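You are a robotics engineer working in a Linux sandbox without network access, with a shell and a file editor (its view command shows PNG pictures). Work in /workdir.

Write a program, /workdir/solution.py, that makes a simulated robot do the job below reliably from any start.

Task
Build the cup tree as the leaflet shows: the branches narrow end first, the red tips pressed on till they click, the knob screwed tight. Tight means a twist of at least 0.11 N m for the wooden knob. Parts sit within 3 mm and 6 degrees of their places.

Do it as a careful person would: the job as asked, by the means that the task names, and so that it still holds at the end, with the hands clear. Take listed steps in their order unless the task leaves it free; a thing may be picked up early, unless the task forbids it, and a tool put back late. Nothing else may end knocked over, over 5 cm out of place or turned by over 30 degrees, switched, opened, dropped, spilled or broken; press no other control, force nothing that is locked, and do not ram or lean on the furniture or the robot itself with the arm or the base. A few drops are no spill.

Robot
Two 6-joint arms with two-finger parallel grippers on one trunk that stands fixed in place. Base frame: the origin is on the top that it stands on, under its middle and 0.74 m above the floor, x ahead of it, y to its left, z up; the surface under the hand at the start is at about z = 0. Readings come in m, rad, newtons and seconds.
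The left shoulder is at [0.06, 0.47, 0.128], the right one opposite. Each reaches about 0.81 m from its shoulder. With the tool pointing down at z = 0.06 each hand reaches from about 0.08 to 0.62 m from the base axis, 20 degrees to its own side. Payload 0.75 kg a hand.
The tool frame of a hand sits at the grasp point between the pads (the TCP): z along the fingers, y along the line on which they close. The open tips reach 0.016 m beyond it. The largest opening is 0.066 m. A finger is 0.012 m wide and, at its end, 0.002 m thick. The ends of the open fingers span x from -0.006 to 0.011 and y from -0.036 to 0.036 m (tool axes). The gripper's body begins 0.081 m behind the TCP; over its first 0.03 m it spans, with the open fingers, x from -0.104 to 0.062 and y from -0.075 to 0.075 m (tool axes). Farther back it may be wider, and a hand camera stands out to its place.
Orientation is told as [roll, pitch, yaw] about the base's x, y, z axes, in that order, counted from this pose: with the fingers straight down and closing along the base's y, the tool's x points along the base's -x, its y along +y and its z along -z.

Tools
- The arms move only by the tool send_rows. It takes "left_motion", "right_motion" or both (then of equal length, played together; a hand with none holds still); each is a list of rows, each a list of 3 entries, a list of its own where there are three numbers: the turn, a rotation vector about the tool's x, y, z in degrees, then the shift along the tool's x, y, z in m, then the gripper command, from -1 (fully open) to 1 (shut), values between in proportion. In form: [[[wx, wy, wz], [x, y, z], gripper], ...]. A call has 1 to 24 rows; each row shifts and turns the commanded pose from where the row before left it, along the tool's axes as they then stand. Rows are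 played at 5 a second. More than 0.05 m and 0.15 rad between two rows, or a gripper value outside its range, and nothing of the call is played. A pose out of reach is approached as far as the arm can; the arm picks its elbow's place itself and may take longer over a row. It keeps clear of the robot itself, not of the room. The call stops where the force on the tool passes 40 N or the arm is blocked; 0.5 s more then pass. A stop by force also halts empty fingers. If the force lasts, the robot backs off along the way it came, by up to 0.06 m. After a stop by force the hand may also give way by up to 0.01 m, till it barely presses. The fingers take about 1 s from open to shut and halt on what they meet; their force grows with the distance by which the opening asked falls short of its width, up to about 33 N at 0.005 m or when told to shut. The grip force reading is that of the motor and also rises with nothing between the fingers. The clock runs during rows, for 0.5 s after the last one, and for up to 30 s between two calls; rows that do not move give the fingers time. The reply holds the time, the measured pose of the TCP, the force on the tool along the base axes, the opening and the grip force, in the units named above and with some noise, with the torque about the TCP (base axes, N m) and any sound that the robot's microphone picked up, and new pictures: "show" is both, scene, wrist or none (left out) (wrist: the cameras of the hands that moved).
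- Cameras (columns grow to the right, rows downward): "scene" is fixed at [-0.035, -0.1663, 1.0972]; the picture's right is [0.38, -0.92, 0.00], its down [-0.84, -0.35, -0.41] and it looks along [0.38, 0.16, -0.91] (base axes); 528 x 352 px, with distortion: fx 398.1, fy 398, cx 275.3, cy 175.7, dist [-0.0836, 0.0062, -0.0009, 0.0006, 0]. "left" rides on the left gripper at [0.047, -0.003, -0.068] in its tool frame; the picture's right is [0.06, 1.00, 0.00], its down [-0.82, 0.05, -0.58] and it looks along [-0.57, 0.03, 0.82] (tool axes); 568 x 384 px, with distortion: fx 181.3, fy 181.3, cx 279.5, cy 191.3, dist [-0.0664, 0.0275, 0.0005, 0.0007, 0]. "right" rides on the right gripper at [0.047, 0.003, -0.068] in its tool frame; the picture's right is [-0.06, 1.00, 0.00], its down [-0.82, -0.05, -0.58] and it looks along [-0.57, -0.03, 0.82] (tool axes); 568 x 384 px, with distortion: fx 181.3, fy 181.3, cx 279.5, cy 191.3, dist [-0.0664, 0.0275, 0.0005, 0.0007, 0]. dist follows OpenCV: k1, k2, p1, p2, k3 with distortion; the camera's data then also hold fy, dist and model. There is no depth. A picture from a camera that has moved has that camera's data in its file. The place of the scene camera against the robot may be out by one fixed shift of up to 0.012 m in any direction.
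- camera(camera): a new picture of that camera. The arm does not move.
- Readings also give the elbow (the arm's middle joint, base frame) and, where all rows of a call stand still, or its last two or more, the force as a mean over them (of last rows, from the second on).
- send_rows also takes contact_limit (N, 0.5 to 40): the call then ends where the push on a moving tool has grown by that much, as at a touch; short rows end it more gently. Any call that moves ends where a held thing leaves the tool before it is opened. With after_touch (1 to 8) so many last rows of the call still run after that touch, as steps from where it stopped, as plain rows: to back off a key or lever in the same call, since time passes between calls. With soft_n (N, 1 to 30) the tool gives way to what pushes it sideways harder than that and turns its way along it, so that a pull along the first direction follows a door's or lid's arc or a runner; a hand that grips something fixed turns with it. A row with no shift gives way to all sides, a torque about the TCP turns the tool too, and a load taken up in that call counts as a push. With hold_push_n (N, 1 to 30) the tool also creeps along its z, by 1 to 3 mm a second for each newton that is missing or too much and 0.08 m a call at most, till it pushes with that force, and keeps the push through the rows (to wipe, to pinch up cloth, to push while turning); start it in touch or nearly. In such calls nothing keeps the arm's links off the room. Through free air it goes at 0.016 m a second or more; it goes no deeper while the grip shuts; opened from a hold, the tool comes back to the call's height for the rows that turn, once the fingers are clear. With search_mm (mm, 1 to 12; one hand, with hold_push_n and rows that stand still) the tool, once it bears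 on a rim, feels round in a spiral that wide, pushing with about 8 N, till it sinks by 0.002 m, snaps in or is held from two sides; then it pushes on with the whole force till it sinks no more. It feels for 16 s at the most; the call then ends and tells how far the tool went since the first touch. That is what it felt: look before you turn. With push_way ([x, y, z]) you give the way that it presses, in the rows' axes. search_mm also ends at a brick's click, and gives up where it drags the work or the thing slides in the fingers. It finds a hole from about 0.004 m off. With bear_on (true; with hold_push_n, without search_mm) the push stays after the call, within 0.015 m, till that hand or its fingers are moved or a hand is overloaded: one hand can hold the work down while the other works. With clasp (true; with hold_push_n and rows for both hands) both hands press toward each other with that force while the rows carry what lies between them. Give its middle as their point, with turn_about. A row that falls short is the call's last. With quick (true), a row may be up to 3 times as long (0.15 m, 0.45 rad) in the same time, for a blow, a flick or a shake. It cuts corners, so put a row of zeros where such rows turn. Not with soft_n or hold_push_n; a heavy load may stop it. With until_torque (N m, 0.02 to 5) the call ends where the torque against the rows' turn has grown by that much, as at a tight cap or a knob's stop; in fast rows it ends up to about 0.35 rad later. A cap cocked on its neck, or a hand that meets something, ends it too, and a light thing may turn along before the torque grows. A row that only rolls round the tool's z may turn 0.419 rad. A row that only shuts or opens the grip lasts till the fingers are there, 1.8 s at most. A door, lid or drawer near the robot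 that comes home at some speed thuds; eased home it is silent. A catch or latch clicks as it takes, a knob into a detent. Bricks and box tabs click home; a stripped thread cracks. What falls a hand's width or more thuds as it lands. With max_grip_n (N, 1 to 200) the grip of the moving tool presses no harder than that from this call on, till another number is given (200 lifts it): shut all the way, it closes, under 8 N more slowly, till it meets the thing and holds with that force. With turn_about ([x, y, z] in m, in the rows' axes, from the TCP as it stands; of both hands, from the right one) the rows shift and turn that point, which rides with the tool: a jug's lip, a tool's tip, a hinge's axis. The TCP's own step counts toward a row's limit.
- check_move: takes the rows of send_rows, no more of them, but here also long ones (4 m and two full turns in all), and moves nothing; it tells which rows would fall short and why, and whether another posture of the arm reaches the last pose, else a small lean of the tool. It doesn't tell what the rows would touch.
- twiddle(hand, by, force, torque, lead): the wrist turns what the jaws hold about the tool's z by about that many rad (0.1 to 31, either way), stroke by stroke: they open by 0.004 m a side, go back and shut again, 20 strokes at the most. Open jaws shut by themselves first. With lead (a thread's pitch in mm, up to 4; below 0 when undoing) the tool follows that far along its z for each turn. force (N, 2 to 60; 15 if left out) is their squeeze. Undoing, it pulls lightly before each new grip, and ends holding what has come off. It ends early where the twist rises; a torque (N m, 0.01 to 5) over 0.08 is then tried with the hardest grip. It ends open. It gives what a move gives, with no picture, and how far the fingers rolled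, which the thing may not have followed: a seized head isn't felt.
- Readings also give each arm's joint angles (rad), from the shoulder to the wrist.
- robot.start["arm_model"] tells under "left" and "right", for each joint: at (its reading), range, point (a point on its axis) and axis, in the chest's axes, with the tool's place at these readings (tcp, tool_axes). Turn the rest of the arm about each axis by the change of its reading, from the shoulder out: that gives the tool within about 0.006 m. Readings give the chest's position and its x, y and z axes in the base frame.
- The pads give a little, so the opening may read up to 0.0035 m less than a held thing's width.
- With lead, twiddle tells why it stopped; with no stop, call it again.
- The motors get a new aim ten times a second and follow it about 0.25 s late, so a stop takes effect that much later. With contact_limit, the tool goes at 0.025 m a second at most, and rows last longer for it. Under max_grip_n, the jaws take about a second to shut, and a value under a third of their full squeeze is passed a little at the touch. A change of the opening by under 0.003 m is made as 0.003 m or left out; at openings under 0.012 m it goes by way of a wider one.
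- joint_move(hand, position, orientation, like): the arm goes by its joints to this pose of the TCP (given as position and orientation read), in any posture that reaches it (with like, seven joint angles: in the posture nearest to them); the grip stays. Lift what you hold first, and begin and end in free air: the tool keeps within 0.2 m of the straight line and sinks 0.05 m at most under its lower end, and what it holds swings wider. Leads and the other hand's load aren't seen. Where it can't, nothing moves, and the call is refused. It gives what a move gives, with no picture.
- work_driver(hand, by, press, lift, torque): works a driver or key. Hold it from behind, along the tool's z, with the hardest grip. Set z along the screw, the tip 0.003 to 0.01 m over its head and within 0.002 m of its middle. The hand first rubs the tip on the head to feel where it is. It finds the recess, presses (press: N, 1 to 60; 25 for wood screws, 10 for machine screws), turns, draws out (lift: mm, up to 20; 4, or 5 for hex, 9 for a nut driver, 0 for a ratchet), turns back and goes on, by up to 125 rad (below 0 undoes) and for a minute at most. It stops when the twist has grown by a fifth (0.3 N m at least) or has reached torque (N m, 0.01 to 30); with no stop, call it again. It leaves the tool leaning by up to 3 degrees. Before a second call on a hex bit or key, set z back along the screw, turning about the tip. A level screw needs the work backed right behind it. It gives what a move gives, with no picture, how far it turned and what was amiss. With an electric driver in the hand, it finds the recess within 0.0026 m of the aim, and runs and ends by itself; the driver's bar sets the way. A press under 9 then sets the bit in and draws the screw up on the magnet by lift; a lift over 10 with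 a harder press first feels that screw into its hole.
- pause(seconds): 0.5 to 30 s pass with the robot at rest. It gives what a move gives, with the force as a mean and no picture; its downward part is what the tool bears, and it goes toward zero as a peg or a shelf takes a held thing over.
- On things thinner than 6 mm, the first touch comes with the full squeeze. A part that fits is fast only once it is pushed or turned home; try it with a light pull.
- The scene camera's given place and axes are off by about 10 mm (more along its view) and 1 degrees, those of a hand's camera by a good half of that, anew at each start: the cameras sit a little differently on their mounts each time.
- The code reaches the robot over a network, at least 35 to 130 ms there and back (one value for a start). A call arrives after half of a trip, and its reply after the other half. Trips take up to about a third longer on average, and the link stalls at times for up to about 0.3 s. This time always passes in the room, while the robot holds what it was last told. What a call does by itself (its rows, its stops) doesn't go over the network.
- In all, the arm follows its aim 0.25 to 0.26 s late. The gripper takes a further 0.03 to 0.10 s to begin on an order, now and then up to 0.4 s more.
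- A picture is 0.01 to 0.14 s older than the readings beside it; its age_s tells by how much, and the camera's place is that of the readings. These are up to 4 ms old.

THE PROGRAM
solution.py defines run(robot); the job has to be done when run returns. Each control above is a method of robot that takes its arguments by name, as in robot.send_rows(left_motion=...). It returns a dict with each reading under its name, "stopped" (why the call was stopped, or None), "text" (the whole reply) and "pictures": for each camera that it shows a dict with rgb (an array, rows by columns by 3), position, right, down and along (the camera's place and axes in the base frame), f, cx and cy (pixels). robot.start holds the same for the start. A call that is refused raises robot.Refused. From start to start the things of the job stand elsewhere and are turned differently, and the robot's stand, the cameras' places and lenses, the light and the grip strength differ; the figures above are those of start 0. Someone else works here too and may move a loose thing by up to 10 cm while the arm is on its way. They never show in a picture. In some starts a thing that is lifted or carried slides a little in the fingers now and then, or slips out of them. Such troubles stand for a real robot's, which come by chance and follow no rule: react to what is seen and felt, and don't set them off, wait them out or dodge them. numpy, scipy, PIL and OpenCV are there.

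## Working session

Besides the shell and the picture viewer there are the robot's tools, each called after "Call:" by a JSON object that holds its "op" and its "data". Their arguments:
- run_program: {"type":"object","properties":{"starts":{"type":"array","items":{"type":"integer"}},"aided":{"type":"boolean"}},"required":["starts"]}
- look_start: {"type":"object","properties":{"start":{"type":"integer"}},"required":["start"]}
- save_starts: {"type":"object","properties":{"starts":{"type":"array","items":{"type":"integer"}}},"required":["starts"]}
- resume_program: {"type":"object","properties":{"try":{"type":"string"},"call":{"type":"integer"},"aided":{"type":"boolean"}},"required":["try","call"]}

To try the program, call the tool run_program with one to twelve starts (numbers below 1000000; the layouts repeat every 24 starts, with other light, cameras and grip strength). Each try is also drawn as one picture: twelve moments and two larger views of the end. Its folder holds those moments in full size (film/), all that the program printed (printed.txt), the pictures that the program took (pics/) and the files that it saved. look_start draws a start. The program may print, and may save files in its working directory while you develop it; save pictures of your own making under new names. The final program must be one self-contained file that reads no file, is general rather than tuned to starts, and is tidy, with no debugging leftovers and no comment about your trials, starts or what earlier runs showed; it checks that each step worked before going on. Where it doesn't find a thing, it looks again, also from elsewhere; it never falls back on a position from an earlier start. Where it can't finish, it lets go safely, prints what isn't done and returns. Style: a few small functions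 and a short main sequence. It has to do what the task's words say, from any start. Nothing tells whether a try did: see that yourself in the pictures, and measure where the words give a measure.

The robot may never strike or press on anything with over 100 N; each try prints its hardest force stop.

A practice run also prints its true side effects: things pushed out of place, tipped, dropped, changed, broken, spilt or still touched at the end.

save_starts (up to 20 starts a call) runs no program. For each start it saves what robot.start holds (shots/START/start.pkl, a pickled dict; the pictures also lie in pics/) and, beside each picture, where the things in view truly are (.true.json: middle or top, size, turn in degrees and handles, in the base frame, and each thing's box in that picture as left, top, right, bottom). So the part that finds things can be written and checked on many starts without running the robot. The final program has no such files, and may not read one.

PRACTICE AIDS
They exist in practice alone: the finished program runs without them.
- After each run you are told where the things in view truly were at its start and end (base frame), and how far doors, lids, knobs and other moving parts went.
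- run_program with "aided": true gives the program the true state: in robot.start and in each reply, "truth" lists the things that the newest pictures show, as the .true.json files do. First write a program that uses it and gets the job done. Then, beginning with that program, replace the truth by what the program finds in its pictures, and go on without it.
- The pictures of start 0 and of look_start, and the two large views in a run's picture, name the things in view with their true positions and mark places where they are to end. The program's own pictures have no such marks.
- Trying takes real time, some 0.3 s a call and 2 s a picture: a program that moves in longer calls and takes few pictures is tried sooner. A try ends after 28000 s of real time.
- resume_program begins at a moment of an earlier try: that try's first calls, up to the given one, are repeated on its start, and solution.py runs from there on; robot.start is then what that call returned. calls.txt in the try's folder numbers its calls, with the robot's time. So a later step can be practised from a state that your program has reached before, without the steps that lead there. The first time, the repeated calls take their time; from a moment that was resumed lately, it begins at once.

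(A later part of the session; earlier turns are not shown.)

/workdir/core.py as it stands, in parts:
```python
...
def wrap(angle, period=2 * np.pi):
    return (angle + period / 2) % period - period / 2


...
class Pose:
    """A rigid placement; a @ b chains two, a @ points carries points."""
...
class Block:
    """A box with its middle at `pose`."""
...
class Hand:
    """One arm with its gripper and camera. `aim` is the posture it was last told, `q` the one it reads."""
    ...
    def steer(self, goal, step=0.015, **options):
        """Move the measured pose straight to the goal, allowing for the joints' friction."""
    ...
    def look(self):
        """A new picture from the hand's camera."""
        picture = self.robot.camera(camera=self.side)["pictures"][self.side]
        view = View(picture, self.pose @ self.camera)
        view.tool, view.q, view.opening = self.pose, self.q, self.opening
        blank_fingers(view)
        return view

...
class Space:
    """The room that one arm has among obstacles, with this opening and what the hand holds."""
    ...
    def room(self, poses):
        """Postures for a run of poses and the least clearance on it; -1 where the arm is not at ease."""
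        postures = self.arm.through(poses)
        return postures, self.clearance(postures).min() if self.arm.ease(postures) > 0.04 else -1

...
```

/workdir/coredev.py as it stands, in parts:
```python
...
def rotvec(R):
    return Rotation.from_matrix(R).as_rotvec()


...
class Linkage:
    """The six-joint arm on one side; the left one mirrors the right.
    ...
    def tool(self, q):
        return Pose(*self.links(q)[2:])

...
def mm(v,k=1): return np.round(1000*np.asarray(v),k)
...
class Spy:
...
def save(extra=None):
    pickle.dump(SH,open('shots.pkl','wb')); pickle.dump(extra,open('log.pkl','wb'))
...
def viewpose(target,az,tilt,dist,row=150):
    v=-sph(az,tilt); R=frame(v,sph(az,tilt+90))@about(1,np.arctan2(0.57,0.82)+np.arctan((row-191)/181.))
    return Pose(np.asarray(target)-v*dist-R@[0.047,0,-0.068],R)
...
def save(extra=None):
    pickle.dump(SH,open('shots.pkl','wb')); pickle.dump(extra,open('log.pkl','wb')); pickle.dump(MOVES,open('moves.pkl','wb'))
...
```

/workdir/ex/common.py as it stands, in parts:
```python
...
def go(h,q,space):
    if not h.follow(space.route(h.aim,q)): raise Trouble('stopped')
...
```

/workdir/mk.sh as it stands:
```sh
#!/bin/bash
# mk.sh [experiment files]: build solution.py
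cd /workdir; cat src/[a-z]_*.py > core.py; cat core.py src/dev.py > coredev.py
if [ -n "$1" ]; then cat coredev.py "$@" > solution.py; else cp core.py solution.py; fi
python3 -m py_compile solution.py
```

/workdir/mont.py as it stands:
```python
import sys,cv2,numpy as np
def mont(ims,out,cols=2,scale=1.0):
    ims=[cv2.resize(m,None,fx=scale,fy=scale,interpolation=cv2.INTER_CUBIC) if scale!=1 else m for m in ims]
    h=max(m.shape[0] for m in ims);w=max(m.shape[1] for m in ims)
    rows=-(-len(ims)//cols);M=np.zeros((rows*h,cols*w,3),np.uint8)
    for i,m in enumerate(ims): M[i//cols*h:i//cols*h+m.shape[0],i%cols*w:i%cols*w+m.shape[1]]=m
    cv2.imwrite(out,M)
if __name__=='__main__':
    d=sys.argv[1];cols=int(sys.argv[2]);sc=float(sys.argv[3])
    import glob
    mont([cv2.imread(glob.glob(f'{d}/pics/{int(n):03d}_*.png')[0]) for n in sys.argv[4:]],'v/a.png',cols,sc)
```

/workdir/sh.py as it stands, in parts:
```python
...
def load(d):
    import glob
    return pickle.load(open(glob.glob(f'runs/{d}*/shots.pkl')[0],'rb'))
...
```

```bash
cd /workdir && head -26 runs/016_start0/printed.txt | cut -c1-170; cat > a10.py <<'EOF'
from coredev import *
import sys
def jac(arm,q):
    P=arm.tool(q); J=[]
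    for e in np.eye(6):
        Q=arm.tool(q+1e-5*e); J.append(np.r_[Q.p-P.p,rotvec(Q.R@P.R.T)]/1e-5)
    return np.array(J).T
if __name__=='__main__':
    M=[m for d in sys.argv[1:] for m in pickle.load(open(d+'/moves.pkl','rb')) if m[0]=='left']; arm=Linkage('left')
    T=np.array([-jac(arm,m[3]).T@m[4] for m in M]); E=np.array([m[2]-m[3] for m in M])
    for i in range(6): 
        p=np.polyfit(E[:,i],T[:,i],1); print(i,np.round(p,2),np.round(np.corrcoef(E[:,i],T[:,i])[0,1],2),mm(E[:,i].std()),T[:,i].std().round(2))
EOF
python3 a10.py runs/016_start0
```

```text
   stroke 0 166.8 [-0.1  0.8 -0.7] [-2.4  4.8  1.2] 0.01 -2.79 -2.8 [([0.226, 0.171, 0.106], 104.0), ([0.226, 0.171, 0.225], -82.0)]
   stroke 1 179.2 [ 1.   1.  -3.3] [ 0.7 -2.4  1.4] 0.06 -2.79 -2.8 [([0.226, 0.172, 0.106], 103.0), ([0.226, 0.172, 0.224], -43.0)]
   stroke 2 190.3 [ 0.6  0.8 -4.8] [ 0.4 -0.8 -0.2] 0.02 -2.79 -2.8 [([0.225, 0.172, 0.106], 103.0), ([0.225, 0.172, 0.223], -3.0)]
   stroke 3 202.2 [ 0.5  0.2 -6.7] [-0.2  0.6 -0.2] 0.01 -2.79 -2.8 [([0.225, 0.171, 0.106], 103.0), ([0.225, 0.171, 0.222], 37.0)]
   stroke 4 213.3 [ 0.9  0.2 -8.2] [ 0.7 -1.2 -0.5] 0.02 -2.8 -2.8 [([0.225, 0.172, 0.106], 102.0), ([0.225, 0.172, 0.221], 76.0)]
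   stroke 5 223.9 [  1.    0.2 -10.1] [-1.4  0.6  0.6] 0.06 -2.8 -2.8 [([0.225, 0.172, 0.106], 102.0), ([0.225, 0.172, 0.22], 116.0)]
   stroke 6 234.8 [  1.5   0.1 -11. ] [-0.4 -0.8  0.1] 0.04 -2.8 -2.8 [([0.225, 0.171, 0.106], 101.0), ([0.225, 0.172, 0.218], 156.0)]
   NOTE 46 send_rows ['stopped in row 12 (left hand): the torque grew by the amount asked; the commanded pose is now the measured one']
   stroke 7 244.6 [  1.3  -0.5 -11.6] [1.2 0.3 1.6] -0.13 -0.18 -0.18 [([0.226, 0.171, 0.106], 93.0), ([0.226, 0.171, 0.218], -14.0)]
calls 47
   slow 245.4 [  1.3  -0.5 -11.6] [ 1.3 -4.1  3.5] 0.16 -0.18 -0.21 [([0.226, 0.171, 0.106], 93.0), ([0.226, 0.171, 0.218], -14.0)]
   slow 246.2 [  1.3  -0.5 -11.6] [ 0.7 -3.3  3.1] 0.22 -0.2 -0.24 [([0.226, 0.171, 0.106], 93.0), ([0.226, 0.171, 0.218], -15.0)]
   slow 247.2 [  1.   -0.7 -11.6] [ 0.  -1.2  1.1] 0.21 -0.23 -0.27 [([0.226, 0.171, 0.106], 93.0), ([0.226, 0.171, 0.218], -17.0)]
   slow 248.3 [  1.6  -0.3 -11.6] [ 0.7 -2.7  1.8] 0.25 -0.26 -0.3 [([0.226, 0.171, 0.106], 93.0), ([0.226, 0.171, 0.218], -18.0)]
   slow 249.3 [  2.2  -0.  -11.6] [ 1.  -2.9  3.7] 0.24 -0.29 -0.33 [([0.226, 0.171, 0.106], 92.0), ([0.226, 0.171, 0.218], -20.0)]
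   slow 250.3 [  1.6  -0.3 -11.6] [ 0.8 -3.7  3. ] 0.42 -0.29 -0.36 [([0.226, 0.171, 0.106], 92.0), ([0.226, 0.171, 0.218], -20.0)]
   slow 251.4 [  2.8   0.3 -11.6] [-0.6 -0.4 -0.3] 0.33 -0.34 -0.39 [([0.227, 0.172, 0.106], 89.0), ([0.227, 0.172, 0.218], -23.0)]
   slow 252.4 [  3.1   0.5 -11.6] [-0.4  1.1 -0.2] 0.19 -0.38 -0.42 [([0.227, 0.172, 0.106], 87.0), ([0.227, 0.172, 0.218], -25.0)]
   slow 253.4 [  2.8   0.3 -11.6] [-0.4 -0.2  1. ] 0.4 -0.39 -0.45 [([0.227, 0.172, 0.106], 87.0), ([0.227, 0.172, 0.218], -25.0)]
   slow 254.4 [  1.1  -0.1 -11.6] [-0.9  2.7 -0.2] 0.19 -0.44 -0.48 [([0.225, 0.171, 0.106], 83.0), ([0.225, 0.171, 0.218], -29.0)]
   slow 255.6 [  1.6   0.6 -11.6] [-1.2  2.3  0.5] 0.16 -0.48 -0.51 [([0.226, 0.172, 0.106], 81.0), ([0.226, 0.172, 0.218], -31.0)]
   slow 256.6 [  1.8   0.7 -11.6] [-1.8  2.1 -0.1] 0.12 -0.51 -0.54 [([0.226, 0.172, 0.106], 79.0), ([0.226, 0.172, 0.218], -33.0)]
calls 71
   push 258.8 [  1.8   0.9 -11.3] [-0.1  0.6 14.9] 0.09 -0.51 -0.54 [([0.226, 0.172, 0.106], 79.0), ([0.226, 0.172, 0.218], -33.0)]
   slow 259.9 [  2.2   1.  -11.3] [ 0.   0.1 14.9] 0.4 -0.51 -0.58 [([0.226, 0.172, 0.106], 79.0), ([0.226, 0.172, 0.218], -33.0)]
   slow 260.9 [  1.5   0.9 -11.9] [-1.1 -0.4 13.3] 0.61 -0.54 -0.62 [([0.226, 0.172, 0.106], 79.0), ([0.226, 0.172, 0.218], -33.0)]
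0 [46.25 -0.07] 0.4 1.7 0.2
1 [199.75   1.58] 0.94 11.8 2.52
2 [-163.68    0.33] -0.84 11.5 2.25
3 [42.71 -0.15] 0.6 2.9 0.21
4 [-7.27 -0.02] -0.29 17.9 0.45
5 [ 7.2  -0.01] 0.98 34.1 0.25
```

```bash
cd /workdir
python3 - <<'EOF'
import cv2,pickle,numpy as np
from mont import mont
for part in (0,1):
    ims=[]
    for k in range(12*part,12*part+12):
        r=pickle.load(open(f'shots/{k}/start.pkl','rb')); p=r['pictures']['scene']; m=np.ascontiguousarray(p['rgb'][...,::-1])
        cv2.putText(m,f"{k} {np.round(p['position'],2)} f{p['f']:.0f}",(2,12),0,.45,(0,255,255),1); ims.append(m)
    mont(ims,f'v/s{part}.png',3)
EOF
```

```text
(no output)
```

View /workdir/v/s0.png

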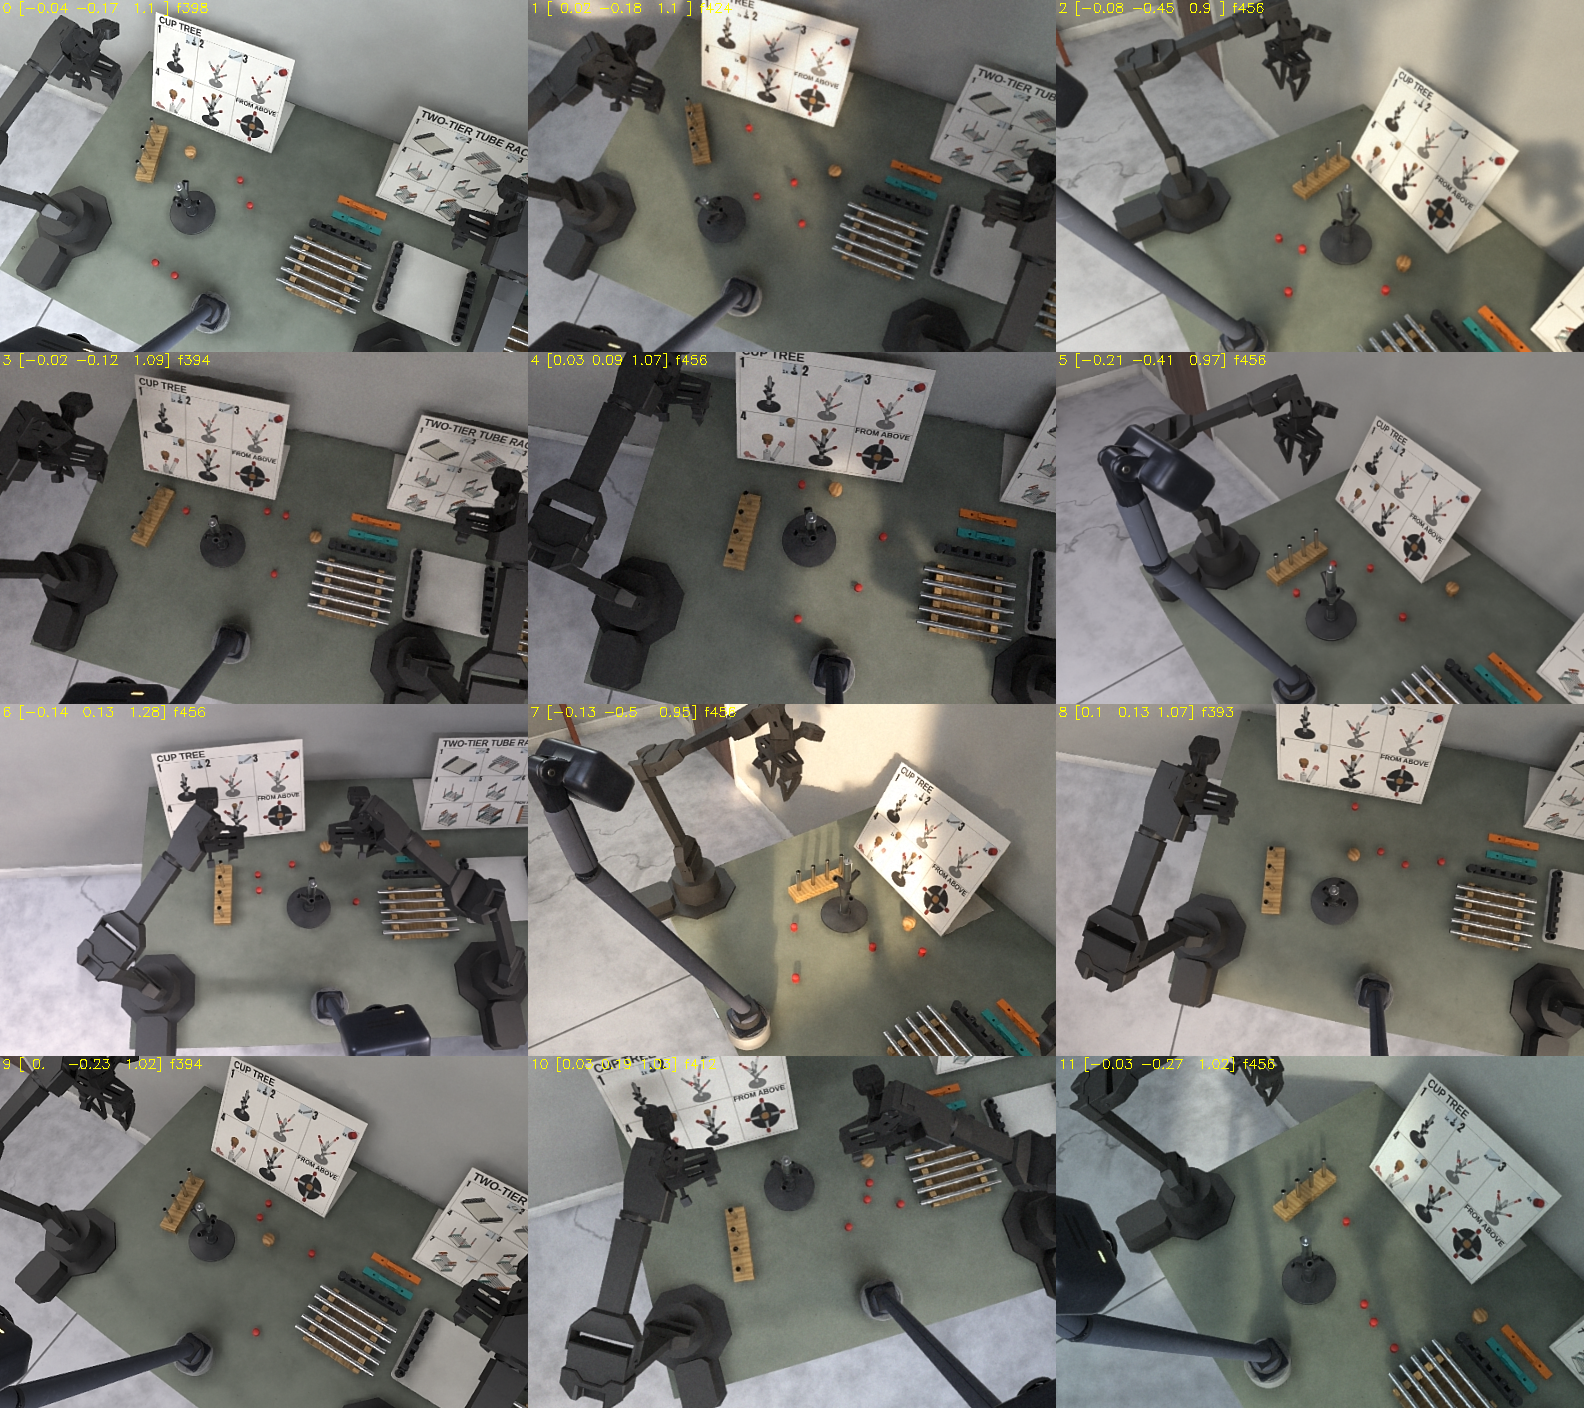

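View /workdir/v/s1.png

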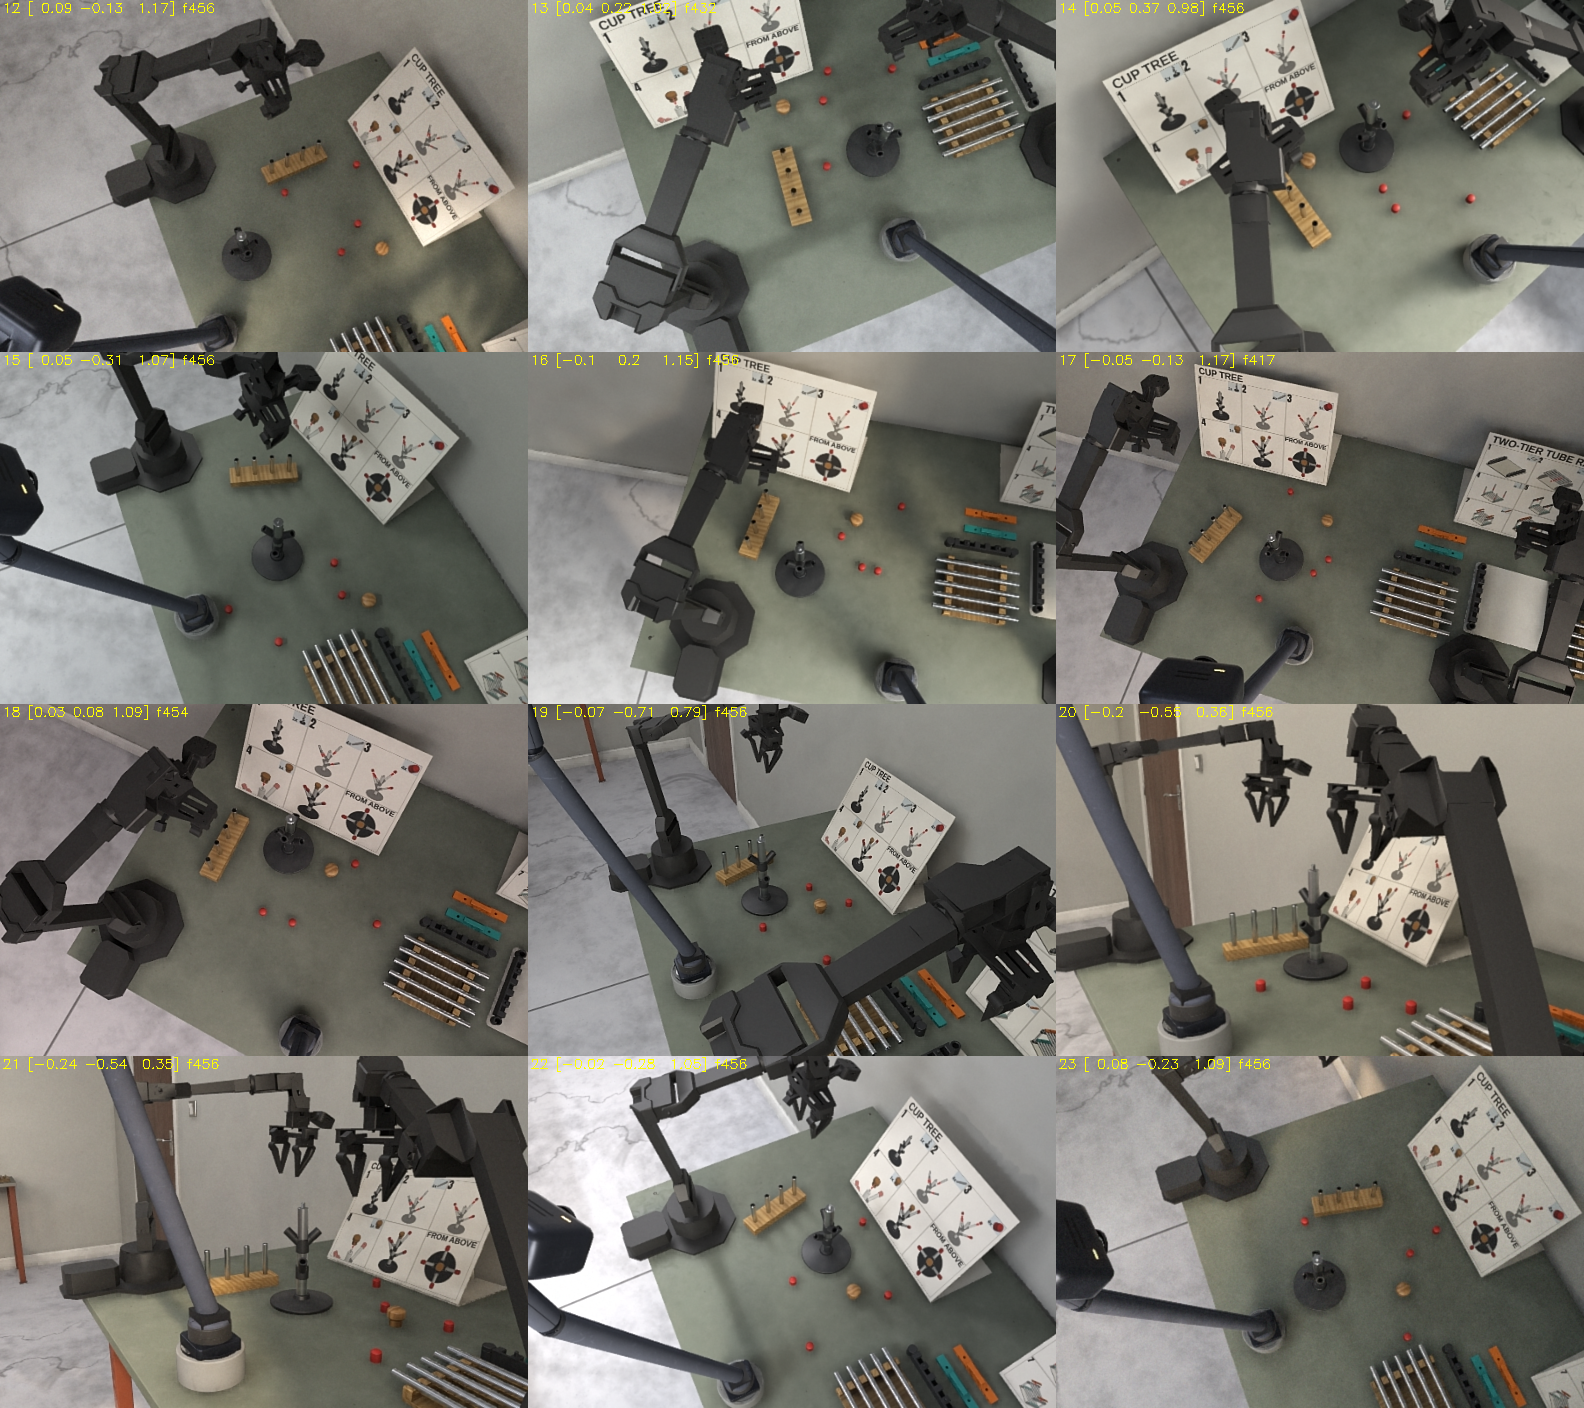

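```bash
cd /workdir && python3 - <<'EOF'
import json,glob,numpy as np,collections
D=collections.defaultdict(list)
for f in glob.glob('shots/*/pics/*.true.json'):
    for t in json.load(open(f))['things']:
        n=t['name']+(' R' if t['name']=='leaflet' and t['centre'][1]<-.2 else '')
        D[n].append(t['centre']+[t['yaw']])
for n,v in D.items(): print(n,len(v),np.min(v,0),np.max(v,0))
import pickle
P=[]
for k in range(24):
    r=pickle.load(open(f'shots/{k}/start.pkl','rb')); P.append(r['left_position']+r['right_position'])
print(np.min(P,0),np.max(P,0))
EOF
cat > ex/e9.py <<'EOF'
def run(robot):
    robot=Spy(robot); L=Hand(robot,'left'); R=Hand(robot,'right')
    obs=[Block(Pose([-.15,0,.6]),[.36,.07,1.2]),Block(Pose([.6,0,0]),[.9,2,.5])]
    go(R,np.array([0,-.33,1.59,0,1.9,0]),Space(R.arm,obs,.066))
    sp=Space(L.arm,obs,.066)
    for i,t in enumerate(([.42,.32],[.42,.08],[.38,-.12],[.16,-.02],[.18,.22])):
        c=[]
        for az in range(0,360,15):
            for tilt in (0,10,20,30,40):
                g=viewpose(t+[0],az,tilt,.44,110); q,room=sp.room([g])
                if room>.025: c.append((tilt*.03+abs(wrap(np.radians(az)-np.pi)),q[0],az,tilt))
        c=min(c,key=lambda x:x[0]); go(L,c[1],sp); L.look()
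    robot.camera(camera='scene'); save()
EOF
./mk.sh ex/common.py ex/e9.py
```

```text
cup tree stand 120 [ 1.41e-01 -2.20e-02  1.06e-01 -1.80e+02] [3.96e-01 2.75e-01 1.06e-01 1.80e+02]
steel branch 480 [ 1.39e-01  1.86e-01  5.10e-02 -1.10e+02] [ 4.79e-01  4.17e-01  5.10e-02 -5.60e+01]
red tip cap 480 [ 4.80e-02 -1.47e-01  1.00e-02 -1.77e+02] [5.24e-01 2.74e-01 1.00e-02 1.79e+02]
wooden knob 120 [ 3.33e-01 -1.92e-01  1.80e-02 -1.67e+02] [5.49e-01 2.62e-01 1.80e-02 1.71e+02]
white rack base 93 [ 2.75e-01 -5.50e-01  2.00e-02 -9.00e+01] [ 3.75e-01 -4.50e-01  2.00e-02 -9.00e+01]
long bright tube 390 [ 1.98e-01 -2.80e-01  2.20e-02 -9.00e+01] [ 3.72e-01 -2.30e-01  2.20e-02 -9.00e+01]
black side rail 42 [ 0.33  -0.71   0.017  0.   ] [ 0.38  -0.24   0.017  0.   ]
teal locking strip 15 [ 0.382 -0.315  0.007  0.   ] [ 0.382 -0.265  0.007  0.   ]
wooden branch holder 114 [ 2.07e-01  1.93e-01  1.20e-02 -2.00e+01] [4.12e-01 4.07e-01 1.20e-02 3.40e+01]
leaflet R 18 [  0.579  -0.5     0.133 -90.   ] [  0.629  -0.45    0.133 -90.   ]
leaflet 42 [  0.528   0.122   0.133 -98.   ] [  0.629   0.379   0.133 -87.   ]
wooden tube cradle 6 [ 2.6e-01 -7.2e-01  1.1e-02 -9.0e+01] [ 2.6e-01 -7.2e-01  1.1e-02 -9.0e+01]
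[ 0.2401  0.2283  0.2585  0.2854 -0.4708  0.2569] [ 0.4226  0.4857  0.375   0.3465 -0.0231  0.3256]
```

Call:
{"op": "run_program", "data": {"starts": [7], "aided": true}}

```text
start 7: the program ran to its end; ended at 11 s after 12 calls; force stops 0; side effects: none; picture: runs/017_start7/film.png
truly, at the start (base frame, m): cup tree stand middle [0.373, 0.173, 0.106], turned -99.0 degrees; steel branch middle [0.305, 0.302, 0.051], turned -93.0 degrees; steel branch middle [0.35, 0.3, 0.051], turned -93.0 degrees; steel branch middle [0.396, 0.298, 0.051], turned -93.0 degrees; steel branch middle [0.442, 0.296, 0.051], turned -93.0 degrees; red tip cap middle [0.155, 0.06, 0.01], turned 128.0 degrees; red tip cap middle [0.231, 0.202, 0.01], turned 171.0 degrees; red tip cap middle [0.469, -0.039, 0.01], turned -171.0 degrees; red tip cap middle [0.371, 0.039, 0.01], turned 98.0 degrees; wooden knob middle [0.494, 0.047, 0.018], turned 138.0 degrees; white rack base middle [0.375, -0.55, 0.02], turned -90.0 degrees; long bright tube middle [0.31, -0.28, 0.022], turned -90.0 degrees; long bright tube middle [0.279, -0.28, 0.022], turned -90.0 degrees; long bright tube middle [0.341, -0.28, 0.022], turned -90.0 degrees; long bright tube middle [0.248, -0.28, 0.022], turned -90.0 degrees; long bright tube middle [0.372, -0.28, 0.022], turned -90.0 degrees
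truly, at the end (base frame, m): cup tree stand middle [0.373, 0.173, 0.106], turned -99.0 degrees; steel branch middle [0.305, 0.302, 0.051], turned -93.0 degrees; steel branch middle [0.35, 0.3, 0.051], turned -93.0 degrees; steel branch middle [0.396, 0.298, 0.051], turned -93.0 degrees; steel branch middle [0.442, 0.296, 0.051], turned -93.0 degrees; red tip cap middle [0.155, 0.06, 0.01], turned 128.0 degrees; red tip cap middle [0.231, 0.202, 0.01], turned 171.0 degrees; red tip cap middle [0.469, -0.039, 0.01], turned -171.0 degrees; red tip cap middle [0.371, 0.039, 0.01], turned 98.0 degrees; wooden knob middle [0.494, 0.047, 0.018], turned 138.0 degrees; white rack base middle [0.375, -0.55, 0.02], turned -90.0 degrees; long bright tube middle [0.31, -0.28, 0.022], turned -90.0 degrees; long bright tube middle [0.279, -0.28, 0.022], turned -90.0 degrees; long bright tube middle [0.341, -0.28, 0.022], turned -90.0 degrees; long bright tube middle [0.248, -0.28, 0.022], turned -90.0 degrees; long bright tube middle [0.372, -0.28, 0.022], turned -90.0 degrees
```

```bash
cd /workdir && ls && cat mk.sh && wc -l src/*.py ex/*.py
```

```text
__pycache__
a1.py
a10.py
a2.py
a3.py
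a4.py
a5.py
a6.py
a7.py
a8.py
a9.py
an.py
core.py
coredev.py
ex
explore_lib.txt
fing.py
fing2.py
fit0.py
fit1.py
fit2.py
kin.py
mk.sh
mont.py
pics
runs
sh.py
shots
solution.py
src
start0
v
vis.py
#!/bin/bash
# mk.sh [experiment files]: build solution.py
cd /workdir; cat src/[a-z]_*.py > core.py; cat core.py src/dev.py > coredev.py
if [ -n "$1" ]; then cat coredev.py "$@" > solution.py; else cp core.py solution.py; fi
python3 -m py_compile solution.py
  157 src/a_geom.py
  226 src/b_vision.py
   64 src/c_parts.py
   48 src/dev.py
  148 src/e_hand.py
   76 src/f_plan.py
   43 ex/common.py
   15 ex/common2.py
   20 ex/e1.py
   43 ex/e2.py
   49 ex/e3.py
   28 ex/e4.py
   35 ex/e5.py
   17 ex/e6.py
   34 ex/e7.py
   18 ex/e8.py
   13 ex/e9.py
 1034 total
```

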